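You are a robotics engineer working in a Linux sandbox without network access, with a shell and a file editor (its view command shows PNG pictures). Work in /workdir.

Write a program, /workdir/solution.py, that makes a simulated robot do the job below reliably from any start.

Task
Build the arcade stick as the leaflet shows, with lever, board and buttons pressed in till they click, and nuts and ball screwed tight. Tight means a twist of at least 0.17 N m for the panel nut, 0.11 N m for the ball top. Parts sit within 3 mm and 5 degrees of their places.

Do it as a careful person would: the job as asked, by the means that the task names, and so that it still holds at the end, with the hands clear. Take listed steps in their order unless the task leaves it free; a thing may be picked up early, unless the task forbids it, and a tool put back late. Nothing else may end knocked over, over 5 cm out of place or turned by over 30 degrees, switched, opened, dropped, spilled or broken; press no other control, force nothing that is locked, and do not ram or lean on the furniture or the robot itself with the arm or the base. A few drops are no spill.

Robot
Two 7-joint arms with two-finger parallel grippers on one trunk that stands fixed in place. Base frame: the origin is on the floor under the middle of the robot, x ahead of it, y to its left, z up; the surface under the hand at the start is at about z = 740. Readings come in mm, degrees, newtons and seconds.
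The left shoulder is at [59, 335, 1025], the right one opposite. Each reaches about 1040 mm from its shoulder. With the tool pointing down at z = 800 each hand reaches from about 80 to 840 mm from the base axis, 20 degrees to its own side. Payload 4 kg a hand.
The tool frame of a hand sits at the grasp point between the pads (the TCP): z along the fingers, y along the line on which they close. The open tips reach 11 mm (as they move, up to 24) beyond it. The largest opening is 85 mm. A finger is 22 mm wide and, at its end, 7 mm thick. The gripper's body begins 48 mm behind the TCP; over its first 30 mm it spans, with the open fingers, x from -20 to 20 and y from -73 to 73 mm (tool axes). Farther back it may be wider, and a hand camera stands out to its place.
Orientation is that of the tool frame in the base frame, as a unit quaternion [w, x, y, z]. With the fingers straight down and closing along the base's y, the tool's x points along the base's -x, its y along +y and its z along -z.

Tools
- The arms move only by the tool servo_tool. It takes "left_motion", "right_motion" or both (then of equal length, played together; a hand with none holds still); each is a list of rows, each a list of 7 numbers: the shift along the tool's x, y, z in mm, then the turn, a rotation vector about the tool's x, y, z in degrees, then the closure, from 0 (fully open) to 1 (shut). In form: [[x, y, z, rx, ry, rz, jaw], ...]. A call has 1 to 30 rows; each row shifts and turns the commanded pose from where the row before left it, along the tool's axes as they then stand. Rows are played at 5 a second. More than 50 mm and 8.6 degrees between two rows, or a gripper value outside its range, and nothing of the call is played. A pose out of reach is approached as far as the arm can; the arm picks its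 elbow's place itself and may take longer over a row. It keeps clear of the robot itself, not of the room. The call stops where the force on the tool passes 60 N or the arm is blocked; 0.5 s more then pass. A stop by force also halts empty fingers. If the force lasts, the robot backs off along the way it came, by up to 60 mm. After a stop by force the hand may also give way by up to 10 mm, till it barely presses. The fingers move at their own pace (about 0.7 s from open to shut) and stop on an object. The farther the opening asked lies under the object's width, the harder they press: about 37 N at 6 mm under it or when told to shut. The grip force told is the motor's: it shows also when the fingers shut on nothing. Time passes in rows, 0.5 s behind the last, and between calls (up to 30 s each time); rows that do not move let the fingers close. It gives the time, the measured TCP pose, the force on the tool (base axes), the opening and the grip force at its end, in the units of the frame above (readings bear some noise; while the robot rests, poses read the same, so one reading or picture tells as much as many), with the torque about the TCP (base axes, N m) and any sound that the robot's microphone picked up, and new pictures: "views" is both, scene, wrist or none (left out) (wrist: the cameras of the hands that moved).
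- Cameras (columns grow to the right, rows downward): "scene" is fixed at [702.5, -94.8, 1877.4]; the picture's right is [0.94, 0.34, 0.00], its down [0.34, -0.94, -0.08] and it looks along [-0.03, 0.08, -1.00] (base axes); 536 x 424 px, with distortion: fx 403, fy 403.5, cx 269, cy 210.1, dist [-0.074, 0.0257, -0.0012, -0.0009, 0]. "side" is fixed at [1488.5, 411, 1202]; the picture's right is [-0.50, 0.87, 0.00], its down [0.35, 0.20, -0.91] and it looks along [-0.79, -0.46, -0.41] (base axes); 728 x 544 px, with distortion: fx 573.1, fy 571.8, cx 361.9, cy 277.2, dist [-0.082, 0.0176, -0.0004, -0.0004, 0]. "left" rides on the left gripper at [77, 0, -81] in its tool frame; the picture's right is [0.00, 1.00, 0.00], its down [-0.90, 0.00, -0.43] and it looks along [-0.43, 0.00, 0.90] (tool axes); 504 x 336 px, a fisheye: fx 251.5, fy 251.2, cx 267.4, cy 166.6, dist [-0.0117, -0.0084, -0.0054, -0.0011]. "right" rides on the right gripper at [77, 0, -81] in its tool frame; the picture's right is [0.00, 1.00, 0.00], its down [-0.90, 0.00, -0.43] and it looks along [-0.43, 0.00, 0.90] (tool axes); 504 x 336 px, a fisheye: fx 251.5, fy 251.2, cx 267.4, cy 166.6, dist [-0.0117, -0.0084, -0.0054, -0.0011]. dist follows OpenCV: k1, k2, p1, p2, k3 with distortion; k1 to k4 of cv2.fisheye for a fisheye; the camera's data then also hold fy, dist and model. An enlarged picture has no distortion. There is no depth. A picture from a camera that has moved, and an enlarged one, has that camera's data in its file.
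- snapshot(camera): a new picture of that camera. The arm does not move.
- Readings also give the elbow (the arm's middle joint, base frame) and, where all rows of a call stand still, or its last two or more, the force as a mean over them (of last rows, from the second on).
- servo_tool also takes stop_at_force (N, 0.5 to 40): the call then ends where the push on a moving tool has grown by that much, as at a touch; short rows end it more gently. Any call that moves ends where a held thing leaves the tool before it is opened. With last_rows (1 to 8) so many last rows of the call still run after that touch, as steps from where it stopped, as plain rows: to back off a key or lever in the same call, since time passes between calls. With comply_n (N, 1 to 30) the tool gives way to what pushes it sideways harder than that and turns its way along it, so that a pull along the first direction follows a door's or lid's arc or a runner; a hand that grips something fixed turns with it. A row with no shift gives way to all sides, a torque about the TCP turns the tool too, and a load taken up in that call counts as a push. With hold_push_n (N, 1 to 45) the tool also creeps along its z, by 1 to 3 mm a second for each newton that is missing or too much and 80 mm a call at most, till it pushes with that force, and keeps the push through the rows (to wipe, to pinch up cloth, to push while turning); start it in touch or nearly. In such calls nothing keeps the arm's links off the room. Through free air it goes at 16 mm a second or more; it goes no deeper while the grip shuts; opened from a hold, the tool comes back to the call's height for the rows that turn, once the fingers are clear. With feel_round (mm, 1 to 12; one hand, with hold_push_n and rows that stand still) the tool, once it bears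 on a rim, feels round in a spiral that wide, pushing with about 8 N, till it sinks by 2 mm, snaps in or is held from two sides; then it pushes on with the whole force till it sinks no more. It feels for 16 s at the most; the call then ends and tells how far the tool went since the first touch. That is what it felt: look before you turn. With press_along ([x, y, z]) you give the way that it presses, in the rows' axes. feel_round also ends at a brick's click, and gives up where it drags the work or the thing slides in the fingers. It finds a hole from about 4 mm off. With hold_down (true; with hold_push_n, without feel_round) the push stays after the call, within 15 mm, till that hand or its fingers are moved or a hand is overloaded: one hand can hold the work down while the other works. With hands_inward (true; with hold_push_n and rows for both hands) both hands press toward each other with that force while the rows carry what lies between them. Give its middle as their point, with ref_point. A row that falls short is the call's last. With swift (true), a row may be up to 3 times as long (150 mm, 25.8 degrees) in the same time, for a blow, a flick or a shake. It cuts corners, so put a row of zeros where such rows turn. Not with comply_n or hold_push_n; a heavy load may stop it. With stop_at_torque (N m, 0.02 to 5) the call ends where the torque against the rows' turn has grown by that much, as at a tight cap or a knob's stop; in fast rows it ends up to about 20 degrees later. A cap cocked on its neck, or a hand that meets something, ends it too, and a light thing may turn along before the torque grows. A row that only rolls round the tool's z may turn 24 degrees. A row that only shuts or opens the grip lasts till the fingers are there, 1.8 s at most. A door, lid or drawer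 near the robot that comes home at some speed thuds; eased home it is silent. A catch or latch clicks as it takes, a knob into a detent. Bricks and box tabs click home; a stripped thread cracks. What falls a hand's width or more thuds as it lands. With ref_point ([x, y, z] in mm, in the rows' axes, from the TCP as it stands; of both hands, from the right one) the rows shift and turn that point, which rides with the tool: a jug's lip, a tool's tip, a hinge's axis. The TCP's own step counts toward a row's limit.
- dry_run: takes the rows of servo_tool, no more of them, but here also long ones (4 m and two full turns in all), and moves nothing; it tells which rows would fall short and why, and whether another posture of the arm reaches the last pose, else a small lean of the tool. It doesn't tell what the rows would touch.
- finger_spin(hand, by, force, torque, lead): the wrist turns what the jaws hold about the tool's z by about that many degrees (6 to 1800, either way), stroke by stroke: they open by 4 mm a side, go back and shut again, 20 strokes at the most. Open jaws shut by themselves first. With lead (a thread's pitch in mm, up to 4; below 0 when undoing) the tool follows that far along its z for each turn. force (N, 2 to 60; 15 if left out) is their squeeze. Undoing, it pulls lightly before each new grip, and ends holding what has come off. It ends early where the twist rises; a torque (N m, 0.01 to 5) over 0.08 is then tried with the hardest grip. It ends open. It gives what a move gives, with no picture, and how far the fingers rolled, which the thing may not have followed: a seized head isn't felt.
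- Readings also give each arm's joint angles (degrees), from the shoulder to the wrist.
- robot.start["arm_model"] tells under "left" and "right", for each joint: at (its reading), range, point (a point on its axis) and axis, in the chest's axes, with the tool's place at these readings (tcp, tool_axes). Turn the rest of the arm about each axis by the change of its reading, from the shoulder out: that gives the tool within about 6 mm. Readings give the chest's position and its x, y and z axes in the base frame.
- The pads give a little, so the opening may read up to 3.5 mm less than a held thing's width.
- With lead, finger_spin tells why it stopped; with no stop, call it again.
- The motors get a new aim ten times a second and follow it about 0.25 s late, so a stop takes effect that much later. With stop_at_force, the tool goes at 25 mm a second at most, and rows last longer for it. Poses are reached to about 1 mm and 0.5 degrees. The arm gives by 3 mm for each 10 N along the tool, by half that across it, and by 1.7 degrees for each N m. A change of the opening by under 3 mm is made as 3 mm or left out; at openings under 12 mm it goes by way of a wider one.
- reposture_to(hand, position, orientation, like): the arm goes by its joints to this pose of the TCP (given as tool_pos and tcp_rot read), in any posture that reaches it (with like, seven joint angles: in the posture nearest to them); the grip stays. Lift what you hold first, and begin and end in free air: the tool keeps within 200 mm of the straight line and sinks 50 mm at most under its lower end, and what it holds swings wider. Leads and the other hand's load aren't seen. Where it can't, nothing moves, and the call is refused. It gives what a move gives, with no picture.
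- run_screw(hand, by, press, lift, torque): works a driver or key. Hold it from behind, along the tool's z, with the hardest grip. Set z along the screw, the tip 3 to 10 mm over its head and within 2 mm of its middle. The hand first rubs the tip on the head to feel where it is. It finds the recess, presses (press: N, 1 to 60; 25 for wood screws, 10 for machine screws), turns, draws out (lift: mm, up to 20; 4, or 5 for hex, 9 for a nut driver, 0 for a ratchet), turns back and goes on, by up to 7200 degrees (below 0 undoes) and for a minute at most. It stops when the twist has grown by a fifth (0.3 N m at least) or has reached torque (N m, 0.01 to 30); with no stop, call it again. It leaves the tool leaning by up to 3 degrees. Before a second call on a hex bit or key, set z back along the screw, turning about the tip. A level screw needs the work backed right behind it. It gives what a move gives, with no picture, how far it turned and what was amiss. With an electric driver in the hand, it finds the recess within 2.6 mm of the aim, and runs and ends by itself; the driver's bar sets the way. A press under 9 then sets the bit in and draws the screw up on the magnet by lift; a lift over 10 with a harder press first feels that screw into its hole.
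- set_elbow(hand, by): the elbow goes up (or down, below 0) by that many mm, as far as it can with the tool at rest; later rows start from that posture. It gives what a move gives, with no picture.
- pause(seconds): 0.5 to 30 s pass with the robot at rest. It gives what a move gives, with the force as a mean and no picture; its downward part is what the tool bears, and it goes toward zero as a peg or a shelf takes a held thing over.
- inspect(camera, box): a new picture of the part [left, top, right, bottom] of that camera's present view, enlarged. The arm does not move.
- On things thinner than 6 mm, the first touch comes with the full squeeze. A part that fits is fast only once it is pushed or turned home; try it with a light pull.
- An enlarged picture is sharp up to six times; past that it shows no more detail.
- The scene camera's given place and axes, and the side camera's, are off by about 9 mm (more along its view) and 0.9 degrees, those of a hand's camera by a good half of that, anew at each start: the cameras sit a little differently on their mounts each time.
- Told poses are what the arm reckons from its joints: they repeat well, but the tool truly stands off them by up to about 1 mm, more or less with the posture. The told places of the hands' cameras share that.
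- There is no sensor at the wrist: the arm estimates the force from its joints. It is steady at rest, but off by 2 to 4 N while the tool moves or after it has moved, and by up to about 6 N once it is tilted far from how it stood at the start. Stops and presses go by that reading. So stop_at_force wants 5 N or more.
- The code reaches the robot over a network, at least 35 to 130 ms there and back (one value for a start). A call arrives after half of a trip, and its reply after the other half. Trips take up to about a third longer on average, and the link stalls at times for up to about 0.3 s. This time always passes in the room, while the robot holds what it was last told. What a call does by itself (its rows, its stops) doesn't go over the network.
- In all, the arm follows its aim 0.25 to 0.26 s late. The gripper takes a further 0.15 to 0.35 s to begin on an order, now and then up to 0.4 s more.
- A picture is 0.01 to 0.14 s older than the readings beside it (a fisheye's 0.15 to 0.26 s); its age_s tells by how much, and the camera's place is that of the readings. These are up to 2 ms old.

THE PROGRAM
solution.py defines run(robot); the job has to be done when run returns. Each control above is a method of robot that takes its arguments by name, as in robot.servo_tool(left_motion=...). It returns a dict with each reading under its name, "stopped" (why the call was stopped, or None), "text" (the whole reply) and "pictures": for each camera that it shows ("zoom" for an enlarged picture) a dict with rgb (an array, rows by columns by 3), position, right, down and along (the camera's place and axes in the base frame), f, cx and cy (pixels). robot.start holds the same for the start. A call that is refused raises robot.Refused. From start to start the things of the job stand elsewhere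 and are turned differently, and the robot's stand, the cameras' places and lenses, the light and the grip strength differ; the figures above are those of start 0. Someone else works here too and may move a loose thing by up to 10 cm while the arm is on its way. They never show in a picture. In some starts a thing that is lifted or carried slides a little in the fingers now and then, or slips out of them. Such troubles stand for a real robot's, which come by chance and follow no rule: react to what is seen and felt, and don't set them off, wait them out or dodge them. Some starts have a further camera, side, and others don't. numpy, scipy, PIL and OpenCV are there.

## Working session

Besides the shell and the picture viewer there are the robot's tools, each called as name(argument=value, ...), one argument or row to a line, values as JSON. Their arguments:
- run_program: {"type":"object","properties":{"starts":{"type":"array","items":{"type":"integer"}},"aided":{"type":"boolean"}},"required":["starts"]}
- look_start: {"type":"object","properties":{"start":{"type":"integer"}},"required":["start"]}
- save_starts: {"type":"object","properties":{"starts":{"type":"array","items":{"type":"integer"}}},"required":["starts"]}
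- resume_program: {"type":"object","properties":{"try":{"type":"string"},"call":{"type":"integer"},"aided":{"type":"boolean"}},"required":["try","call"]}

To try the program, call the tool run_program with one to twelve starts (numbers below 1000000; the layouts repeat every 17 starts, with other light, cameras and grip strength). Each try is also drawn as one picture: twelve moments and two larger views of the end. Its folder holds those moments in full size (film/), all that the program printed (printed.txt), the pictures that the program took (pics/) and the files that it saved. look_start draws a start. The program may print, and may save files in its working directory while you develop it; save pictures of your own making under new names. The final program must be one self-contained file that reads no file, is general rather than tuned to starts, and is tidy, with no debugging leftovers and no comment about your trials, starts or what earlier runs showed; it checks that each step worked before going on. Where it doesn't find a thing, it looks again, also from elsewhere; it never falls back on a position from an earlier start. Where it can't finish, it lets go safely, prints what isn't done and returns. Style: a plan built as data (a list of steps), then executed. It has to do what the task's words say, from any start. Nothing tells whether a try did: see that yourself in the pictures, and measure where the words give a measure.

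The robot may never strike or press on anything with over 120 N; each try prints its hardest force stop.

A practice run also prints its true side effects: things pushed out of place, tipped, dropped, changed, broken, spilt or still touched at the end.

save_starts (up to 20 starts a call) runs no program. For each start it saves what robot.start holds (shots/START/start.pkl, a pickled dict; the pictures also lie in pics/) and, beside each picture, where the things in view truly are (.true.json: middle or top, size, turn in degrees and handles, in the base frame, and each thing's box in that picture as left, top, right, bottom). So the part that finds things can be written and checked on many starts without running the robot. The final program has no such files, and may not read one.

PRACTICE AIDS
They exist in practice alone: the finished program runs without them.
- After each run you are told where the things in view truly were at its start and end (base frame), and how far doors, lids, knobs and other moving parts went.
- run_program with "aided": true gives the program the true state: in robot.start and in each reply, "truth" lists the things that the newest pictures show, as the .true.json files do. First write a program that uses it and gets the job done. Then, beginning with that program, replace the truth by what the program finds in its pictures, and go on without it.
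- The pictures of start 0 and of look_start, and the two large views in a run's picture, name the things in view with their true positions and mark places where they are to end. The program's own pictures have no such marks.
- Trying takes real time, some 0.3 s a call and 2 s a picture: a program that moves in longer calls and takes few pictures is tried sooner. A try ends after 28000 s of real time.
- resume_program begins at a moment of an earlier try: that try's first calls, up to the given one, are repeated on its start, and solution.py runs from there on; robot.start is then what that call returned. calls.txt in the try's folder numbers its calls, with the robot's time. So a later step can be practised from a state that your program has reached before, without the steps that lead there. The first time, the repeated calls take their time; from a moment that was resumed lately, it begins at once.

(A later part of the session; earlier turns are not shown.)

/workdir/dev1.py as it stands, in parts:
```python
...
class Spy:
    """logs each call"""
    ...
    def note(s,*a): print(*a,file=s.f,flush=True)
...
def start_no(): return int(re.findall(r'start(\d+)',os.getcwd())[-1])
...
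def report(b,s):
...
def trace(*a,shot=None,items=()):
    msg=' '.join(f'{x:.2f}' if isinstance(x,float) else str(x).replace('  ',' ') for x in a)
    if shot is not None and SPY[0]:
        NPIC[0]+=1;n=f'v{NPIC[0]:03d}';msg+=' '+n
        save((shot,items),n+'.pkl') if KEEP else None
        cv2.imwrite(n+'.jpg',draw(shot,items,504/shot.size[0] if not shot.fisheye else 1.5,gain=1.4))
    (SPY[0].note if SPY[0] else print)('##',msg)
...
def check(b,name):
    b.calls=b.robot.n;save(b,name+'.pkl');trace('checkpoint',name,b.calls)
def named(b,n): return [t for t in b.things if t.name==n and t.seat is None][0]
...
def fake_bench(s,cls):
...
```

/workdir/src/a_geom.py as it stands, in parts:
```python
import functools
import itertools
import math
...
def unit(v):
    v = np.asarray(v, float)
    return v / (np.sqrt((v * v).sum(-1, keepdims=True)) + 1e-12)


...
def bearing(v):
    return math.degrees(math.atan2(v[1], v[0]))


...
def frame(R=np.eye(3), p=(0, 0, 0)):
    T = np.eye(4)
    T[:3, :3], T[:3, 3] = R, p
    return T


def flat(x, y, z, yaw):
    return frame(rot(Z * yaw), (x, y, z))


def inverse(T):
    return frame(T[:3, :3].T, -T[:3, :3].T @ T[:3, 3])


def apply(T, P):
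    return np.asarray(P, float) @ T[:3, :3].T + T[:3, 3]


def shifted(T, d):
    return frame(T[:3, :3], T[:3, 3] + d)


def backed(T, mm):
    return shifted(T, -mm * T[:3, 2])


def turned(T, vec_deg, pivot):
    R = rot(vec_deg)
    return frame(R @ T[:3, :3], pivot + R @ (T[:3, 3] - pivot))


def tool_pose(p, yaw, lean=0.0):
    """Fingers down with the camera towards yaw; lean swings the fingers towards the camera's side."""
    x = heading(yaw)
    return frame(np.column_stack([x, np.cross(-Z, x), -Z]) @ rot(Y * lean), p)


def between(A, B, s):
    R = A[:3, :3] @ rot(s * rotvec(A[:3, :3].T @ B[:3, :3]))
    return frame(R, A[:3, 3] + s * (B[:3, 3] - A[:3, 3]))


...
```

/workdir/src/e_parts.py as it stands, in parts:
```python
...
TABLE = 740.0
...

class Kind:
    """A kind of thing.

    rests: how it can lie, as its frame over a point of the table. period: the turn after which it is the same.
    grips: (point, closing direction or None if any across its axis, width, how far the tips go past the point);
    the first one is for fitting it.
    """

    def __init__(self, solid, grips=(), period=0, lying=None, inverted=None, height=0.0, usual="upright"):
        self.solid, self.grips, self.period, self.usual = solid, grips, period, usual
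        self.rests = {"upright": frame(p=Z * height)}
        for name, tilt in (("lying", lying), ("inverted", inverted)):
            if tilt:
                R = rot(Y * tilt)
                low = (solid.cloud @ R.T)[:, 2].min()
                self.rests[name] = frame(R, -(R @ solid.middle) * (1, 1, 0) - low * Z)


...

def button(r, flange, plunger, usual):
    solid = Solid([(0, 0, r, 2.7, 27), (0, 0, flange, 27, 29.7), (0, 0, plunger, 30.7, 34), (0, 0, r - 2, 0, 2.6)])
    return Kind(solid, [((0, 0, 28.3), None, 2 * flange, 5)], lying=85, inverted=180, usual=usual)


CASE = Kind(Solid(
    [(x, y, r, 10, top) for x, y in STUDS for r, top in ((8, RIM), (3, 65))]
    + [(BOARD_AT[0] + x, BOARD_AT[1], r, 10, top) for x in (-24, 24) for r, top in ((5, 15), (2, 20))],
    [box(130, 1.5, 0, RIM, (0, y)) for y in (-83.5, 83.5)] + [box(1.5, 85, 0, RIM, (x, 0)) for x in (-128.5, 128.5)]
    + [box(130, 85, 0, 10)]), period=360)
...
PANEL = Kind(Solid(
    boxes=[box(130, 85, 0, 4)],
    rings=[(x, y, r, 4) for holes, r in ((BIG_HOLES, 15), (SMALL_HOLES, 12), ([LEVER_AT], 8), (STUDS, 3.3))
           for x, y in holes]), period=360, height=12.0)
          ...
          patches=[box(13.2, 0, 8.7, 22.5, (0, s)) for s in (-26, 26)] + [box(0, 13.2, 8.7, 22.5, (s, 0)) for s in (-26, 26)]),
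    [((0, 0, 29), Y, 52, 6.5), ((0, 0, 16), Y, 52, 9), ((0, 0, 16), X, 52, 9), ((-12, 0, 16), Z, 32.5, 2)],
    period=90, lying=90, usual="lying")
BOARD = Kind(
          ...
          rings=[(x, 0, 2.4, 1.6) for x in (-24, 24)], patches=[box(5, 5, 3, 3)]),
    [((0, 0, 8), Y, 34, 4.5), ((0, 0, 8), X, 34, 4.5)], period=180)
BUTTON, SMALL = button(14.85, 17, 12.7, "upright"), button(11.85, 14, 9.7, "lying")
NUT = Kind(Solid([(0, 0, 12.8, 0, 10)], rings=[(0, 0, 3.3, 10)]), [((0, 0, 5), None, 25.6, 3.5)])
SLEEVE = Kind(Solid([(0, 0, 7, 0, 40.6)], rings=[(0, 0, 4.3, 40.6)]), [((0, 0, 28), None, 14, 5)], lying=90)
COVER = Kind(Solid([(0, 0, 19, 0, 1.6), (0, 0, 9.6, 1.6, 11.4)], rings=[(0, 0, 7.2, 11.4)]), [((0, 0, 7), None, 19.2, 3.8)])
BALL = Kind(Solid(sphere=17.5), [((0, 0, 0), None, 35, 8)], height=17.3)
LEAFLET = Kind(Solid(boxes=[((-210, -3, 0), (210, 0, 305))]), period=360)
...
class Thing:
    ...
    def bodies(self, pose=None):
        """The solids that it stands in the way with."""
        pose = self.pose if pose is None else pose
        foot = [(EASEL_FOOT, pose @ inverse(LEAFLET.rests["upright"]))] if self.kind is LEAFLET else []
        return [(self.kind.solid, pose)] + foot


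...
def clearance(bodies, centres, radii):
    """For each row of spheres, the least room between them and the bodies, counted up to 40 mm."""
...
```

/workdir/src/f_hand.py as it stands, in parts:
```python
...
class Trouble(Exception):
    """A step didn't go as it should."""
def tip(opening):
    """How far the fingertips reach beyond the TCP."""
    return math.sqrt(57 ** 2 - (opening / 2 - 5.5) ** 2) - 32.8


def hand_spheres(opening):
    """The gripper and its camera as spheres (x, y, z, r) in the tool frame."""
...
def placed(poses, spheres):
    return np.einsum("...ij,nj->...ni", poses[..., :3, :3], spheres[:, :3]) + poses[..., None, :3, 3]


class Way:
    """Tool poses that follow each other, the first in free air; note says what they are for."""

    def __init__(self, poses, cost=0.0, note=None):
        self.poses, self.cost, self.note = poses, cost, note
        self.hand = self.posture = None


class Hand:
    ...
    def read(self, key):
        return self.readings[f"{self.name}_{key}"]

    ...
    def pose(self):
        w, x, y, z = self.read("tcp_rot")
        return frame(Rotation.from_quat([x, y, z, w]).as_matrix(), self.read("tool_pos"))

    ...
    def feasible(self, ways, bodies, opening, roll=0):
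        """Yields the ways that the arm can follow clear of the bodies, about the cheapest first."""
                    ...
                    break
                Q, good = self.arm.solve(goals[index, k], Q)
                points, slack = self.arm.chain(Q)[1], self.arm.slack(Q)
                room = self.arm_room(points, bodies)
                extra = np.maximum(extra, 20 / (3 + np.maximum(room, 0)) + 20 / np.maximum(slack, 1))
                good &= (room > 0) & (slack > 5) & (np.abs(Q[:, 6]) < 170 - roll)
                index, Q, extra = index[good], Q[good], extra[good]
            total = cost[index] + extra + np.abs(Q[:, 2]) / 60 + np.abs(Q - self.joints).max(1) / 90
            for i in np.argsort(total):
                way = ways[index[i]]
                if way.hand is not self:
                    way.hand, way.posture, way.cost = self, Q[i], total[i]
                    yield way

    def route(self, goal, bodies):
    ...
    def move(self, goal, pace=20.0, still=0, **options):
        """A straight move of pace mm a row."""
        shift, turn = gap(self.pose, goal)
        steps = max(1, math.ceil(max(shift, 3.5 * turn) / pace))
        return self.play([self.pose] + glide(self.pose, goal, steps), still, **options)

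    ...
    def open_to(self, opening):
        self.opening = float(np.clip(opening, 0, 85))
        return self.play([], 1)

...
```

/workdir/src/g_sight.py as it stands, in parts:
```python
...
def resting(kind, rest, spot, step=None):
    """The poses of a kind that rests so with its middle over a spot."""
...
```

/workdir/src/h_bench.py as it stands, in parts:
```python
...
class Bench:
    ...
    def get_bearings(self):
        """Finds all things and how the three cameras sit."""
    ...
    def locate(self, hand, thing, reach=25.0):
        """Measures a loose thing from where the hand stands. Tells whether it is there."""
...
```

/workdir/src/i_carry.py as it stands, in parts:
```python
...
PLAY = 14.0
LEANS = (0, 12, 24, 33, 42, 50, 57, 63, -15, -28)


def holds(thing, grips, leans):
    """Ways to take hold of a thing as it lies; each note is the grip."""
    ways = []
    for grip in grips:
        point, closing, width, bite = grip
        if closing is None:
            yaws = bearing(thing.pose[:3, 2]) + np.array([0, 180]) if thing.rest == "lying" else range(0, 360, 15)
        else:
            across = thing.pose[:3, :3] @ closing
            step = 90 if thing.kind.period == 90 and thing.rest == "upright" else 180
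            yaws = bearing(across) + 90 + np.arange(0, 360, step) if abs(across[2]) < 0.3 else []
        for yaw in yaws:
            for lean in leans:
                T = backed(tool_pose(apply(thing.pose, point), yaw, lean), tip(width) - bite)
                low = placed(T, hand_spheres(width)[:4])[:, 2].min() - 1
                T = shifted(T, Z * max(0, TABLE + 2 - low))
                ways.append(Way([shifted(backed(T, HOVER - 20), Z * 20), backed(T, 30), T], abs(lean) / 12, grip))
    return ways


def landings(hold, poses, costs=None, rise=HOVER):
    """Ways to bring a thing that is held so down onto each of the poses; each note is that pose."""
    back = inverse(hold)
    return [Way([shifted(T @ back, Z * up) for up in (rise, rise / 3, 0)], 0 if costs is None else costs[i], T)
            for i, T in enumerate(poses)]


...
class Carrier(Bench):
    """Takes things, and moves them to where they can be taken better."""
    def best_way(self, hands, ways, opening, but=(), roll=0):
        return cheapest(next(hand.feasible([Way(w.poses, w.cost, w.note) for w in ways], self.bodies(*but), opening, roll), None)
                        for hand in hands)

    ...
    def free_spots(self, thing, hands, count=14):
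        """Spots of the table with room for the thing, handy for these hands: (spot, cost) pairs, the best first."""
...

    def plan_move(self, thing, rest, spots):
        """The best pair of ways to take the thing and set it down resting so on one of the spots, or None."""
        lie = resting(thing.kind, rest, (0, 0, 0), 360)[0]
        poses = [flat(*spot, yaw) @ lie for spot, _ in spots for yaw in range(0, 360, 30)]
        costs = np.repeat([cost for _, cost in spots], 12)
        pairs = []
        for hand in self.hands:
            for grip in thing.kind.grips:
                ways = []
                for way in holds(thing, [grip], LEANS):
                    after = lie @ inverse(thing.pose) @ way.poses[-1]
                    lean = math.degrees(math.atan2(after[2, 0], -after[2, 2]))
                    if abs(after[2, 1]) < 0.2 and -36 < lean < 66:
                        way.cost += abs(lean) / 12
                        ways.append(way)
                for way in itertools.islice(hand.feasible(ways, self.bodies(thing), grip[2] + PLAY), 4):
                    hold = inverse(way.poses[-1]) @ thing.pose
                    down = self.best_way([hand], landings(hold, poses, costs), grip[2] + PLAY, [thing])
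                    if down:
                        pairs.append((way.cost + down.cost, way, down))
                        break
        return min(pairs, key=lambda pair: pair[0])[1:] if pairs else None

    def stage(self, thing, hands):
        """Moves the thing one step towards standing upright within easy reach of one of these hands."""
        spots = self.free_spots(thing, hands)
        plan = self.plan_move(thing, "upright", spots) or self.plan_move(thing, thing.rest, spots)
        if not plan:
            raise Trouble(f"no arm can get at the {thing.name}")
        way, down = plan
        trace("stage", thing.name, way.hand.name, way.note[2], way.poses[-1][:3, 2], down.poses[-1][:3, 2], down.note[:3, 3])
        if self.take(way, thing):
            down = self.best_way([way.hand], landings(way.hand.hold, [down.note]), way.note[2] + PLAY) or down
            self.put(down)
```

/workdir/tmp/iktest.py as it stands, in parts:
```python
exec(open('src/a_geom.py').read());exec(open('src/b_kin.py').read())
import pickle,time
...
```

View /workdir/tmp/a.png

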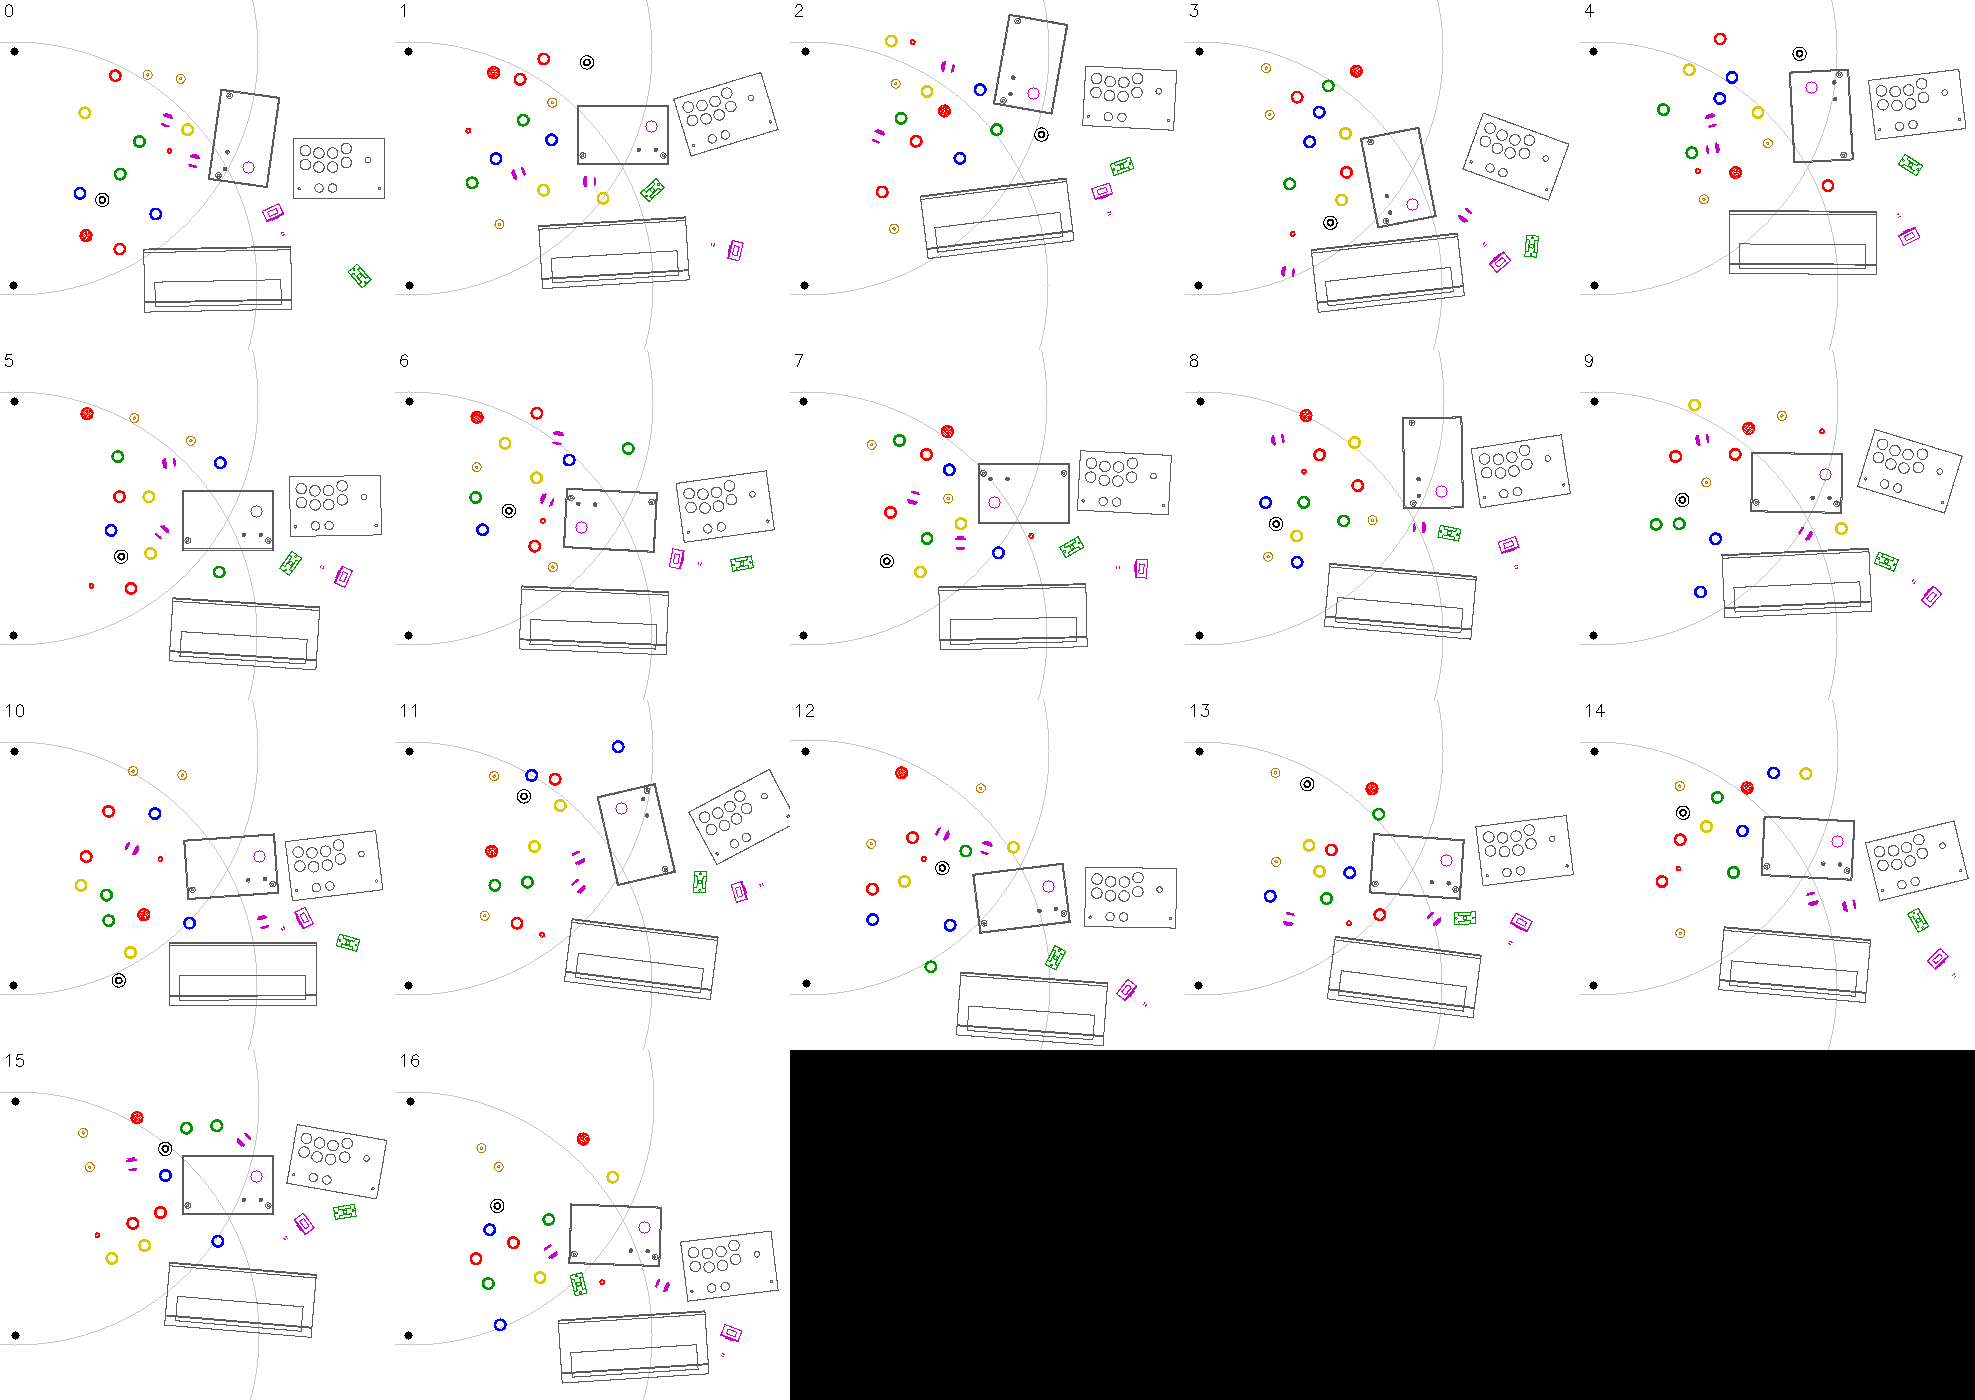

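```bash
cd /workdir && python - <<'E'
p='src/e_parts.py';s=open(p).read()
s=s.replace('''    grips: (point, closing direction or None if any across its axis, width, how far the tips go past the point);
    the first one is for fitting it.
    """

    def __init__(self, solid, grips=(), period=0, lying=None, inverted=None, height=0.0, usual="upright"):
        self.solid, self.grips, self.period, self.usual = solid, grips, period, usual
''','''    grips: the first one is for fitting it. pinches: rough grips, only for setting it elsewhere.
    """

    def __init__(self, solid, grips=(), pinches=(), period=0, lying=None, inverted=None, height=0.0, usual="upright"):
        self.solid, self.grips, self.pinches, self.period, self.usual = solid, list(grips), list(pinches), period, usual
''')
s=s.replace('''class Kind:''','''# The fingers close along closing (None: any way across the thing's axis) with their tips bite past the point.
Grip = collections.namedtuple("Grip", "point closing width bite")


class Kind:''')
s=s.replace('''def button(r,''','''def slants(point, u, v, bite):
    """Grips at a slant on the rectangle that u and v span round the point."""
    ways = [math.cos(a) * unit(u) + math.sin(a) * unit(v) for a in np.radians(range(15, 180, 15))]
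    return [Grip(point, way, abs(way @ u) + abs(way @ v), bite) for way in ways]


def button(r,''')
s=s.replace('''[((0, 0, 28.3), None, 2 * flange, 5)], lying=85''','''[Grip((0, 0, 28.3), None, 2 * flange, 5)], slants((0, 0, 17), 2 * flange * Y, 33 * Z, 8), lying=85''')
s=s.replace('''    [((0, 0, 29), Y, 52, 6.5), ((0, 0, 16), Y, 52, 9), ((0, 0, 16), X, 52, 9), ((-12, 0, 16), Z, 32.5, 2)],
    period=90''','''    [Grip((0, 0, 29), Y, 52, 6.5), Grip((0, 0, 18), Y, 52, 8)],
    slants((-4, 0, 16), 52 * Y, 32.5 * Z, 9) + [Grip((-17, 0, 16), Z, 32.5, 3), Grip((0, 0, 52), Y, 7.8, 7)],
    period=90''')
s=s.replace('''    [((0, 0, 8), Y, 34, 4.5), ((0, 0, 8), X, 34, 4.5)], period=180)''','''    [Grip((0, 0, 8), Y, 34, 4.5)], slants((0, 0, 8), 34 * Y, 34 * X, 4.5), period=180)''')
s=s.replace("[((0, 0, 5), None, 25.6, 3.5)]","[Grip((0, 0, 6), None, 25.6, 2.5)]")
s=s.replace("[((0, 0, 28), None, 14, 5)]","[Grip((0, 0, 28), None, 14, 5)]")
s=s.replace("[((0, 0, 7), None, 19.2, 3.8)]","[Grip((0, 0, 7), None, 19.2, 3.5)]")
s=s.replace("[((0, 0, 0), None, 35, 8)]","[Grip((0, 0, 0), None, 35, 8)]")
open(p,'w').write(s)
p='src/a_geom.py';s=open(p).read()
s=s.replace("import functools\n","import collections\nimport functools\n");open(p,'w').write(s)
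p='src/i_carry.py';s=open(p).read()
i=s.index("def holds");j=s.index("def landings")
s=s[:i]+'''def holds(thing, grip, leans):
    """Ways to take hold of a thing, as it lies, with a grip; that is their note."""
    if grip.closing is not None:
        across = thing.pose[:3, :3] @ grip.closing
        step = 90 if thing.kind.period == 90 and thing.rest == "upright" else 180
        yaws = bearing(across) + 90 + np.arange(0, 360, step) if abs(across[2]) < 0.2 else []
    else:
        yaws = bearing(thing.pose[:3, 2]) + np.array([0, 180]) if thing.rest == "lying" else range(0, 360, 15)
    ways, spheres = [], hand_spheres(grip.width + PLAY)
    for yaw, lean in itertools.product(yaws, leans):
        T = backed(tool_pose(apply(thing.pose, grip.point), yaw, lean), tip(grip.width) - grip.bite)
        short = max(0, TABLE + 3.4 - apply(T, [(x, 0, tip(grip.width)) for x in (-11, 11)])[:, 2].min())
        T = shifted(T, short * (Z + 0.7 * T[:3, 2] * (1, 1, 0)))
        ways.append(Way([shifted(backed(T, HOVER - 20), Z * 20), backed(T, 30), T], abs(lean) / 12, grip))
    if not ways:
        return ways
    room = clearance(thing.bodies(), placed(np.array([way.poses for way in ways]), spheres), spheres[:, 3]).min(1)
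    return [way for way, free in zip(ways, room > 1) if free]


'''+s[j:]
s=s.replace("LEANS = (0, 12, 24, 33, 42, 50, 57, 63, -15, -28)","LEANS = (0, 12, 24, 33, 42, 50, 57, 63, 68, -15, -28)")
i=s.index("    def plan_move");j=s.index("    def stage")
s=s[:i]+'''    def plan_move(self, thing, rest, spots, but=()):
        """The best pair of ways to take the thing and set it down resting so on one of the spots, or None."""
        lie = resting(thing.kind, rest, (0, 0, 0), 360)[0]
        poses = [flat(*spot, yaw) @ lie for spot, _ in spots for yaw in range(0, 360, 30)]
        costs = np.repeat([cost for _, cost in spots], 12)
        grips = [(grip, 0) for grip in thing.kind.grips] + [(grip, 4) for grip in thing.kind.pinches if rest == thing.rest]
        pairs = []
        for grip, extra in grips:
            ways = []
            for way in holds(thing, grip, LEANS):
                after = lie @ inverse(thing.pose) @ way.poses[-1]
                lean = math.degrees(math.atan2(after[2, 0], -after[2, 2]))
                if abs(after[2, 1]) < 0.2 and -36 < lean < 70:
                    ways.append(Way(way.poses, way.cost + extra + abs(lean) / 12, grip))
            for hand in self.hands:
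                for way in itertools.islice(hand.feasible(ways, self.bodies(thing, *but), grip.width + PLAY), 3):
                    hold = inverse(way.poses[-1]) @ thing.pose
                    down = self.best_way([hand], landings(hold, poses, costs), grip.width + PLAY, [thing])
                    if down:
                        pairs.append((way.cost + down.cost, way, down))
                        break
        return min(pairs, key=lambda pair: pair[0])[1:] if pairs else None

'''+s[j:]
s=s.replace("next(hand.feasible([Way(w.poses, w.cost, w.note) for w in ways], self.bodies(*but), opening, roll), None)\n                        for hand in hands)","next(hand.feasible(ways, self.bodies(*but), opening, roll), None) for hand in hands)")
open(p,'w').write(s)
p='src/f_hand.py';s=open(p).read()
s=s.replace('''    def __init__(self, poses, cost=0.0, note=None):
        self.poses, self.cost, self.note = poses, cost, note
        self.hand = self.posture = None
''','''    def __init__(self, poses, cost=0.0, note=None, hand=None, posture=None):
        self.poses, self.cost, self.note, self.hand, self.posture = poses, cost, note, hand, posture
''')
s=s.replace('''            for i in np.argsort(total):
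                way = ways[index[i]]
                if way.hand is not self:
                    way.hand, way.posture, way.cost = self, Q[i], total[i]
                    yield way
''','''            ranked = np.argsort(total)
            for i in ranked[np.sort(np.unique(index[ranked], return_index=True)[1])]:
                yield Way(ways[index[i]].poses, total[i], ways[index[i]].note, self, Q[i])
''')
open(p,'w').write(s)
E
cat > tmp/t1.py <<'E'
exec(open('dev1.py').read())
for s in range(17):
    b=fake_bench(s,Carrier);E=b.leaflet.pose;o=f'{s:2d}';t0=time.time()
    loose=[t for t in b.things if t.kind not in(CASE,PANEL,LEAFLET)]
    for t in loose:
        b.leaflet.pose=E
        if t.rest=='upright' and b.best_way(b.hands,holds(t,t.kind.grips[0],[0]),t.kind.grips[0].width+PLAY,[t]): continue
        spots=b.free_spots(t,b.hands);r='NONE'
        for back,turn,but in [(0,0,0),(0,0,1),(50,0,0),(50,0,1),(50,-15,0),(80,0,0),(80,0,1),(80,-15,0),(80,-15,1),(500,0,1)]:
            b.leaflet.pose=turned(shifted(E,-Y*back),Z*turn,E[:3,3]-Y*(80+back))
            p=b.plan_move(t,'upright',spots,loose*but) or b.plan_move(t,t.rest,spots,loose*but)
            if p:
                w=p[0];r=f"{w.hand.name[0]} w{w.note.width:.0f} l{math.degrees(math.acos(min(1,-w.poses[-1][2,2]))):.0f} c{w.cost:.0f} {'up' if p[1].note[2,2]>.7 else 'ly'} {(back,turn,but) if back or but else ''}";break
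        o+=f' | {t.name[:5]} {r}'
    print(o,f'{time.time()-t0:.0f}s')
E
python tmp/t1.py
```

```text
 0 | lever r w32 l24 c11 ly  | board r w48 l57 c20 up (50, -15, 0) | small l w28 l50 c9 up  | small r w33 l0 c6 ly  3s
 1 | lever r w52 l50 c16 ly (50, 0, 0) | board r w34 l12 c5 up  | small l w28 l28 c11 up  | small r w39 l0 c6 ly  3s
 2 | lever l w59 l63 c22 ly  | board l w48 l57 c18 up  | small r w28 l28 c11 up  | small r w28 l28 c11 up  | yello l w34 l12 c5 up  1s
 3 | lever r w60 l33 c14 ly (50, 0, 0) | board r w34 l50 c19 up (0, 0, 1) | small r w28 l24 c8 ly  | small l w28 l0 c3 ly  3s
 4 | lever r w54 l50 c16 ly (50, -15, 0) | board l w34 l50 c14 up  | small l w28 l28 c11 up  | red b r w34 l12 c5 up  | small l w28 l28 c14 up  1s
 5 | lever r w60 l50 c17 ly  | board r w34 l33 c9 up  | small r w28 l28 c9 up  | small l w28 l0 c3 ly  2s
 6 | lever r w52 l24 c9 ly  | board r w34 l57 c21 up  | small r w28 l28 c11 up  | small l w28 l50 c10 up  1s
 7 | lever r w52 l68 c12 up  | board r w34 l24 c7 up  | small l w28 l28 c11 up  | small r w28 l28 c10 up  1s
 8 | lever r w32 l50 c15 ly  | board r w34 l15 c7 up  | small r w28 l0 c2 ly  | small r w28 l15 c6 ly  4s
 9 | lever r w61 l63 c23 ly (50, -15, 0) | board l w42 l50 c18 up (50, 0, 0) | small r w28 l0 c3 ly  | small r w28 l28 c10 up  | yello r w34 l24 c7 up  3s
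10 | lever r w52 l28 c14 up  | board r w46 l50 c18 up (50, 0, 0) | small r w33 l12 c9 ly  | small l w28 l28 c11 up  2s
11 | lever r w52 l57 c15 ly  | board r w46 l42 c15 up  | small r w28 l28 c11 up  | small r w28 l28 c11 up  1s
12 | lever r w61 l42 c17 ly (50, 0, 0) | board r w34 l12 c6 up  | small l w28 l28 c11 up  | small l w28 l50 c9 up  2s
13 | lever r w60 l50 c16 ly  | board r w34 l28 c9 up  | small r w28 l0 c5 ly  | small l w28 l28 c12 up  2s
14 | lever r w60 l57 c20 ly (50, 0, 0) | board r w42 l50 c17 up  | small r w28 l0 c3 ly  | small r w28 l28 c10 up  2s
15 | lever r w52 l57 c17 up  | board l w42 l63 c22 up (0, 0, 1) | small l w28 l28 c11 up  | small l w43 l0 c6 ly  1s
16 | lever r w32 l42 c19 ly (50, 0, 0) | small l w43 l0 c6 ly  | small r w28 l15 c6 ly  3s
```

```bash
cd /workdir && cat >> src/i_carry.py <<'E'

    # things that are slid, not lifted

    def plan_slide(self, thing, goal, pinches):
        """The best way to pinch a thing at one of these tool poses in its own frame and slide it to the goal."""
        path = [between(thing.pose, goal, s) for s in (0, 0.33, 0.67, 1)]
        ways = []
        for P, cost in pinches:
            held = [T @ P for T in path]
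            ways.append(Way([backed(held[0], HOVER), *held, backed(held[-1], HOVER)], cost, goal))
        return self.best_way(self.hands, ways, 36, [thing])

    def slide(self, way, thing):
        hand, pinch = way.hand, inverse(thing.pose) @ way.poses[1]
        self.go(way)
        hand.open_to(36)
        if not self.locate(hand, thing):
            raise Trouble(f"the {thing.name} isn't where it was")
        hand.move(backed(thing.pose @ pinch, 45))
        if hand.move(thing.pose @ pinch, 5, 1, stop_at_force=10)["stopped"]:
            hand.move(backed(hand.pose, HOVER))
            raise Trouble(f"the fingers met something at the {thing.name}")
        hand.open_to(0)
        trace("pinched", thing.name, hand.width, hand.force)
        hand.move(shifted(way.note @ pinch, Z), 5, 1, stop_at_force=30)
        thing.pose = shifted(hand.pose @ inverse(pinch), -Z)
        thing.pose = flat(*thing.pose[:2, 3], TABLE, bearing(thing.pose[:3, 0])) @ thing.kind.rests["upright"]
        hand.open_to(36)
        hand.move(backed(hand.pose, HOVER), 10)
        self.locate(hand, thing)


def edge_pinch(point, across, down, lean, depth):
    """The tool pose that pinches an edge at a point, the tips depth past it, leaning in the wall's plane."""
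    R = np.column_stack([np.cross(across, down), across, down]) @ rot(Y * lean)
    return backed(frame(R, point), tip(4) - depth)


EASEL_PINCHES = [(edge_pinch((x, -1.5, 305), side * Y, -Z, lean, 24), abs(x) / 12 + abs(lean) / 20)
                 for x in (-70, -40, -10) for side in (1, -1) for lean in (-35, -18, 0, 18, 35)]
E
cat > solution.py <<'E'
exec(open('/workdir/dev1.py').read())
def run(robot):
    robot=Spy(robot);b=Carrier(robot);b.get_bearings();trace(report(b,start_no()));check(b,'c0')
    E=b.leaflet.pose
    w=b.plan_slide(b.leaflet,turned(shifted(E,-Y*50),Z*-15,E[:3,3]-Y*130),EASEL_PINCHES)
    trace(w.hand.name,w.poses[1][:3,3],w.poses[1][:3,2]);b.slide(w,b.leaflet);check(b,'c1')
    for n in('lever','lever'):
        b.stage(named(b,n),b.hands)
    check(b,'c2')
E
cat > tmp/t1.py <<'E'
exec(open('dev1.py').read())
for s in range(17):
    b=fake_bench(s,Carrier);E=b.leaflet.pose
    w=b.plan_slide(b.leaflet,turned(shifted(E,-Y*50),Z*-15,E[:3,3]-Y*130),EASEL_PINCHES)
    print(s,w and (w.hand.name,w.cost,(inverse(E)@w.poses[1])[:3,3],w.posture.round()))
E
python tmp/t1.py
```

```text
0 ('right', np.float64(4.34570900223555), array([-10.03,  -1.5 , 305.09]), array([-23.,  29.,   7.,  74., -39.,  78.,  34.]))
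1 ('right', np.float64(4.300750833400151), array([-10.03,  -1.5 , 305.09]), array([-15.,  27.,   7.,  77., -39.,  73.,  30.]))
2 ('right', np.float64(4.0330968151020645), array([-10.  ,  -1.5 , 305.09]), array([ -2.,  38.,   9.,  56., -34.,  95.,  16.]))
3 ('right', np.float64(4.29871815133714), array([-10.03,  -1.5 , 305.09]), array([-23.,  26.,   7.,  79., -38.,  79.,  39.]))
4 ('right', np.float64(4.327361447223943), array([-10.03,  -1.5 , 305.09]), array([-10.,  25.,   7.,  81., -39.,  68.,  25.]))
5 ('right', np.float64(4.368939652231703), array([-10.03,  -1.5 , 305.09]), array([-21.,  37.,   6.,  61., -38.,  78.,  25.]))
6 ('right', np.float64(3.944803600957889), array([-10.  ,  -1.5 , 305.09]), array([-18.,  34.,  10.,  63., -33.,  96.,  24.]))
7 ('right', np.float64(4.311619513163242), array([-10.03,  -1.5 , 305.09]), array([-19.,  29.,   7.,  74., -39.,  75.,  30.]))
8 ('right', np.float64(3.984607091228722), array([-10.  ,  -1.5 , 305.09]), array([-12.,  36.,   9.,  59., -34.,  93.,  15.]))
9 ('right', np.float64(4.120301460621558), array([-10.  ,  -1.5 , 305.09]), array([ -7.,  41.,   9.,  51., -34.,  97.,  15.]))
10 ('right', np.float64(4.413149943047063), array([-10.03,  -1.5 , 305.09]), array([-19.,  37.,   6.,  60., -38.,  79.,  26.]))
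11 ('right', np.float64(4.416057542435103), array([-10.03,  -1.5 , 305.09]), array([-13.,  32.,   7.,  70., -38.,  69.,  18.]))
12 ('right', np.float64(4.864141664893049), array([-10.03,  -1.5 , 305.09]), array([-28.,  41.,   6.,  54., -38.,  84.,  27.]))
13 ('right', np.float64(4.14877137535339), array([-10.  ,  -1.5 , 305.09]), array([-19.,  41.,   9.,  51., -34.,  98.,  17.]))
14 ('right', np.float64(4.094435223457311), array([-10.  ,  -1.5 , 305.09]), array([-16.,  38.,   9.,  56., -34.,  96.,  18.]))
15 ('right', np.float64(4.398784533085483), array([-10.03,  -1.5 , 305.09]), array([-11.,  30.,   7.,  73., -38.,  68.,  19.]))
16 ('right', np.float64(4.668643701055332), array([-10.03,  -1.5 , 305.09]), array([-26.,  43.,   6.,  50., -38.,  89.,  31.]))
```

run_program(
  starts=[3],
)

```text
start 3: the program ran to its end; ended at 301 s after 154 calls; force stops 0; side effects: none; picture: runs/013_start3/film.png
truly, at the start (base frame, mm): arcade stick case middle [628.0, -26.0, 773.0], turned 101.0 degrees; top panel middle [964.0, 34.0, 754.0], turned 160.0 degrees; shaft sleeve middle [326.0, -187.0, 760.0], turned -37.0 degrees; dust cover middle [434.0, -155.0, 746.0], turned 144.0 degrees; lever unit middle [901.0, -247.0, 766.0], turned -49.0 degrees; encoder board middle [1009.0, -222.0, 746.0], turned 85.0 degrees; arcade button middle [480.0, -11.0, 757.0], turned -158.0 degrees; arcade button middle [477.0, 100.0, 757.0], turned -65.0 degrees; arcade button middle [428.0, 236.0, 757.0], turned -10.0 degrees; arcade button middle [402.0, 161.0, 757.0], turned 96.0 degrees; arcade button middle [339.0, 204.0, 757.0], turned 138.0 degrees; arcade button middle [466.0, -90.0, 757.0], turned -65.0 degrees; arcade button middle [318.0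, -44.0, 757.0], turned 33.0 degrees; arcade button middle [375.0, 76.0, 757.0], turned -25.0 degrees; small button middle [820.0, -134.0, 753.0], turned -127.0 degrees; small button middle [313.0, -295.0, 753.0], turned 171.0 degrees
truly, at the end (base frame, mm): arcade stick case middle [628.0, -26.0, 773.0], turned 101.0 degrees; top panel middle [964.0, 34.0, 754.0], turned 160.0 degrees; shaft sleeve middle [326.0, -187.0, 760.0], turned -37.0 degrees; dust cover middle [434.0, -155.0, 746.0], turned 144.0 degrees; lever unit middle [615.0, 195.0, 784.0], turned 90.0 degrees; encoder board middle [1009.0, -222.0, 746.0], turned 85.0 degrees; arcade button middle [480.0, -11.0, 757.0], turned -158.0 degrees; arcade button middle [477.0, 100.0, 757.0], turned -65.0 degrees; arcade button middle [428.0, 236.0, 757.0], turned -10.0 degrees; arcade button middle [402.0, 161.0, 757.0], turned 96.0 degrees; arcade button middle [339.0, 204.0, 757.0], turned 138.0 degrees; arcade button middle [466.0, -90.0, 757.0], turned -65.0 degrees; arcade button middle [318.0, -44.0, 757.0], turned 33.0 degrees; arcade button middle [375.0, 76.0, 757.0], turned -25.0 degrees; small button middle [820.0, -134.0, 753.0], turned -127.0 degrees; small button middle [313.0, -295.0, 753.0], turned 171.0 degrees
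```

```bash
cd /workdir && cat > lg <<'E'
#!/bin/bash
# lg RUN FROMPATTERN : compact log
d=$(ls -d /workdir/runs/$1* | tail -1); sed -n "/$2/,\$p" $d/log.txt | sed -E "s/ keys\{.*//; s/servo_tool /S /; s/reposture_to position=/R /; s/ M\[[^]]*\]//; s/ dq[0-9.]+//; s/stop_at_force/saf/; s/(left|right)=//; s/\.0([],])/\1/g" | grep -v -E "^[0-9]+ tNone|1r\[0,0,0,0,0,0\]j0.00" | cut -c1-${3:-200}
E
chmod +x lg; ./lg 013 checkpoint.c0
```

```text
## checkpoint c0 82
## right [ 598.07 -372.35 1005.27] [ 0.26 0.5 -0.83]
83 t199.1 R [532.9, -143.5, 981.1] cpu16.0 -> r [532.9,-143.5,981] F[-0.5,1.3,1.4] w85.3 g0.0 q[10,29,-3,82,-15,69,95]  
84 t202.6 R [575.3, -405.4, 1107.2] -> r [575.2,-405.3,1107.7] F[0.8,-2.2,1.3] w85.3 g0.0 q[-23,22,7,77,-38,80,40]  
85 t203.6 R [580.2, -407.5, 1063.1] -> r [580.7,-407.6,1062.8] F[1.5,-1.7,3] w85.3 g0.2 q[-24,28,7,77,-38,80,40]  
86 t205.1 S 1r[0,0,0,0,0,0]j0.58 -> r [580.6,-407.5,1063] F[1.4,-1.6,3] w36.4 g0.0  
87 t205.8 S 1r[0,0,0,0,0,0]j0.58 -> r [580.6,-407.5,1063] F[1.6,-1.7,3.2] w36.4 g0.1  
## locate leaflet 0.78 [-27.68 -0.36  0. ] 0.56 v001
89 t207.2 S 2r[-26,-2.3,17.7,0.1,-0.4,-0.4]j0.58 -> r [559.5,-395.5,1042.3] F[1.6,0.3,2.1] w36.4 g0.0  
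90 t209.9 S 11r[0.4,-0.1,45,0.1,-0,-0.1]j0.58 saf=10 -> r [570.9,-372.4,1005] F[0.9,-0.2,4] w36.4 g0.0  
91 t211.4 S 1r[0,0,0,0,0,0]j1.00 -> r [571,-372.7,1005] F[1.1,-0.4,3.7] w2.7 g34.7  
## pinched leaflet 2.70 [ 1.1 -0.4 3.7]
92 t214.4 S 12r[15.7,41.8,-21.3,-4,7.6,12.7]j1.00 saf=30 -> r [578.5,-421.9,1006.4] F[2.7,0.7,2.2] w2.7 g34.6  
93 t215.5 S 1r[0,0,0,0,0,0]j0.58 -> r [578.7,-421.7,1006.8] F[2.7,-1.2,1.8] w36.0 g0.1  
94 t217.7 S 8r[0,-0,-70,0,0,0]j0.58 -> r [552.4,-451.6,1064.9] F[0.7,0.2,0.6] w36.0 g0.2  
95 t218.4 S 1r[0,0,0,0,0,0]j0.58 -> r [552.7,-451.6,1064.4] F[0.6,0.5,0.5] w36.0 g0.0  
## locate leaflet 0.82 [-29.8  4.1  0. ] 0.80 v002
## checkpoint c1 96
## stage lever right 54.15 [ 0.53 0.11 -0.84] [ 0.  0.54 -0.84] [562.67 216.75 766. ]
97 t220.0 R [539.7, -444.5, 1149.1] -> r [539.9,-444,1150] F[0.5,-1.1,1.2] w36.0 g0.0 q[-27,12,10,86,-40,73,35]  
98 t223.4 R [906.7, -274.2, 987.7] -> r [906.9,-274.7,988.3] F[0.7,-0.1,2.1] w36.0 g0.1 q[0,52,-4,50,-4,36,13]  
99 t224.6 R [887.4, -274.3, 841.1] -> r [887.4,-275.4,841.7] F[1.2,-0.8,3.8] w36.0 g0.0 q[0,62,-4,51,-4,35,13]  
## locate lever 0.77 [-2.13 -1.48 0. ] 0.74 v003
103 t229.2 S 1r[0,0,0,0,0,0]j0.20 -> r [887.8,-274.3,841.2] F[-0.1,0.3,2.6] w68.0 g0.1  
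104 t230.3 S 3r[-13.5,0.8,35.1,-0.4,-0,0.5]j0.20 -> r [894.9,-273.4,803.5] F[0.2,-0.3,2.6] w68.0 g0.1  
105 t231.2 S 2r[0.7,0.2,-0.2,-0.1,-0.1,0.1]j0.20 -> r [895.4,-274.1,804.7] F[1.4,-0.8,0.8] w68.0 g0.0  
106 t232.2 S 2r[0,-0.3,0.3,-0.1,-0,0.1]j0.20 -> r [895.4,-273.1,804] F[1.2,-2.7,0.9] w68.0 g0.1  
107 t233.1 S 2r[0.2,0.2,-0.1,0.1,0.2,-0.1]j0.20 -> r [895.4,-273.3,804.8] F[0.9,-2.5,1] w68.0 g0.1  
108 t235.3 S 8r[-0,0.2,30.5,0.1,0.3,-0.1]j0.20 saf=12 -> r [911.9,-270.2,778.6] F[0.7,0.3,2.6] w68.0 g0.0  
109 t236.2 S 2r[0.1,0.2,-0.6,-0,-0.2,-0.3]j0.20 -> r [912.2,-270.5,779.4] F[1.4,1.4,1] w68.0 g0.0  
110 t237.2 S 2r[-0.4,-0.1,-0.1,-0.2,-0.1,0.1]j0.20 -> r [911.8,-270.5,779.6] F[1.9,0.4,0.9] w68.0 g0.1  
111 t238.3 S 1r[0,0,0,0,0,0]j0.46 -> r [911.8,-270.3,780.3] F[0.8,0.1,1.8] w51.7 g19.5  
112 t240.0 S 6r[38.3,0.3,-58.6,0,0,0]j0.46 -> r [911.6,-270.2,848.8] F[0.5,-1.1,0.1] w51.7 g20.0  
## took lever 51.70 54.15
113 t244.2 R [558.7, 210.6, 913.1] -> r [558.4,210.9,912.4] F[1.9,-0.9,-0.3] w51.7 g19.5 q[36,49,-2,67,-37,44,78]  
114 t245.2 R [548.8, 202.9, 850.3] -> r [548.2,203.2,850.1] F[0.6,-0.1,0.7] w51.7 g19.1 q[38,54,2,67,-41,45,79]  
115 t245.9 S 1r[0,0,0,0,0,0]j0.46 -> r [548.4,203.1,850.1] F[0.7,0.1,1.4] w51.7 g19.3  
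## load lever [0.61 0.61 0.75] [0.47 0.11 1.4 ] [ 0.54 4.69 -0.72] v004
117 t247.4 S 4r[-30.5,0.2,48.7,-0.4,-4.7,0.4]j0.46 -> r [549.7,202.8,792.8] F[1.6,-0.4,-1.5] w51.7 g19.6  
118 t248.3 S 2r[-0.1,-0.6,0,-0,0,0.3]j0.46 -> r [548.4,202.2,792.5] F[0.6,0.4,-1.8] w51.7 g19.3  
119 t249.3 S 2r[0.3,0.2,0,0.2,0,0]j0.46 -> r [548.7,202.5,792.7] F[1.8,0.4,-0.7] w51.7 g18.7  
120 t251.1 S 6r[-6.1,0.1,11.5,-0.4,-0,-0.3]j0.46 saf=7 -> r [549.2,202.8,782.4] F[2.2,-0.9,4] w51.7 g18.5  
121 t253.0 S 1r[0,0,0,0,0,0]j0.23 -> r [549.1,202.7,782.3] F[2.2,-0.5,1.1] w65.6 g0.0  
122 t254.4 S 4r[0,0,-35,0,0,0]j0.23 -> r [548.5,185.8,810.8] F[1.3,1.1,1.5] w65.6 g0.1  
123 t255.5 S 3r[21.6,0.4,-39.5,0,0,0]j0.23 -> r [548.8,186.1,856.3] F[2.9,1.8,1.6] w65.6 g0.0  
## stage lever left 52 [ 0.41 0.23 -0.88] [-0.  -0.88 -0.47] [615. 195. 740.]
124 t258.7 R [617.1, -338.5, 1028.1] -> r [616.6,-339.1,1027.6] F[-0.1,2.6,0.4] w65.6 g0.0 q[-9,28,1,77,-17,67,37]  
125 t261.5 R [265.1, -622.7, 1141.6] -> r [264.8,-622.7,1141.1] F[2.4,-0.4,1.7] w65.6 g0.2 q[-50,2,5,87,0,86,0]  
126 t262.5 R [270, -630, 1110] -> r [269.6,-630.1,1110] F[3.4,0.2,0.3] w65.6 g0.1 q[-56,7,-1,87,0,86,0]  
127 t264.9 R [443.8, 544.4, 976.4] -> l [444.1,544,976.7] F[1.6,1.2,0.9] w85.3 g0.0 q[-19,21,-11,100,34,64,30]  
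128 t267.6 R [521.7, 193.1, 841.1] -> l [521.7,192.2,840.8] F[1.9,0.3,-1.7] w85.3 g0.1 q[16,35,-23,114,68,42,60]  
## locate lever 0.70 [ 1.37 -0.11 0. ] 2.10 v005
132 t270.6 S 1r[0,0,0,0,0,0]j0.22 -> l [521.9,192.6,841.2] F[2.7,0.9,-0.9] w66.3 g0.1  
133 t271.8 S 3r[8.4,-0.4,38.3,0.9,0.2,1.6]j0.22 -> l [530.9,197.8,802.6] F[2.7,-0.3,-0.2] w66.3 g0.1  
134 t272.7 S 2r[-0.4,-0.3,-0.4,0.1,-0.2,0.1]j0.22 -> l [531.6,198.1,803.7] F[1.8,-0.1,-0.9] w66.3 g0.1  
135 t273.7 S 2r[0.4,-0.2,-0,-0.1,0.1,0.2]j0.22 -> l [530.8,197.6,803.9] F[1.4,-0.6,-1.1] w66.3 g0.0  
136 t274.6 S 2r[-0.1,-0.2,0.3,0.1,-0.1,0]j0.22 -> l [531.3,196.8,802.8] F[2.2,0.2,-1.5] w66.3 g0.1  
137 t276.6 S 7r[-0.5,0.6,29.6,0.1,0.2,-0.2]j0.22 saf=12 -> l [544,205.1,776.9] F[2.4,0.4,-0.9] w66.3 g0.0  
138 t277.5 S 2r[0.6,-0.8,-0.3,-0.1,0.1,0.4]j0.22 -> l [544,203.5,778.2] F[2.3,-0.4,-0.6] w66.3 g0.1  
139 t278.4 S 2r[0.4,0.4,0.8,0,-0,-0.2]j0.22 -> l [543.2,204.4,776.5] F[1.8,-0.6,-1.3] w66.3 g0.0  
140 t279.4 S 2r[-0.3,-0.3,-0.1,0.1,-0,-0.2]j0.22 -> l [543.7,203.7,776.5] F[1.7,-0.5,-0.9] w66.3 g0.0  
141 t280.3 S 2r[-0.2,0.2,-0.1,-0.2,0,-0]j0.22 -> l [543.8,203.6,776.5] F[1.7,-0.5,-1] w66.3 g0.0  
142 t282.0 S 1r[0,0,0,0,0,0]j0.48 -> l [543.7,203.8,777.9] F[2.4,1.3,1.4] w52.0 g30.4  
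143 t283.7 S 6r[-32.8,-0.2,-61.8,0,0,0]j0.48 -> l [543.9,204.7,847.2] F[1.8,-0.2,-2.2] w52.0 g30.5  
## took lever 52.00 52
144 t286.5 R [499.6, 275.1, 825.3] -> l [499.7,275.3,824.8] F[2.5,1.1,-1.1] w52.0 g30.8 q[1,38,-19,101,28,50,90]  
145 t289.3 R [515.8, 228.7, 858.8] -> l [515.8,228.9,858.7] F[0.6,0.8,-1.3] w52.0 g30.6 q[-10,42,-14,89,-13,61,114]  
146 t292.0 R [648.3, 219.4, 990.6] -> l [648.9,219.5,990] F[-0.8,0.5,-3.2] w52.0 g30.6 q[-21,45,-12,77,-52,72,136]  
147 t293.6 R [615, 206.9, 834] -> l [614.6,206.6,833.6] F[-0.7,0.2,-4.2] w52.0 g30.9 q[-22,63,-12,78,-52,71,136]  
148 t294.3 S 1r[0,0,0,0,0,0]j0.48 -> l [614.7,206.9,833.7] F[-0.8,0.5,-4] w52.0 g30.7  
## load lever [0.76 0.79 0.66] [ 0.01 -0.11 -0.24] [ 0.01 -0.6  0.13] v006
150 t295.8 S 4r[-51,-0,27.4,-0,0.6,-0.3]j0.48 -> l [614.6,206.7,775.6] F[0.1,-1,-3.2] w52.0 g30.9  
151 t297.6 S 6r[-11.3,-0.2,6.1,-0.2,-0.2,0.3]j0.48 saf=7 -> l [614.8,206.3,763.6] F[-1.1,-0.6,-1.8] w52.0 g31.1  
152 t298.7 S 1r[0,0,0,0,0,0]j0.22 -> l [614.7,206.6,763.2] F[-0.3,-0.3,-1.9] w66.3 g0.1  
153 t300.0 S 4r[0,0,-35,0,0,0]j0.22 -> l [614.3,237.5,779.4] F[-0.3,0.3,-2.2] w66.3 g0.1  
154 t301.2 S 3r[40,0.1,-20.7,0,0,0]j0.22 -> l [614.4,237.3,823.9] F[0.2,0.5,-1.7] w66.3 g0.1  
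## checkpoint c2 154
```

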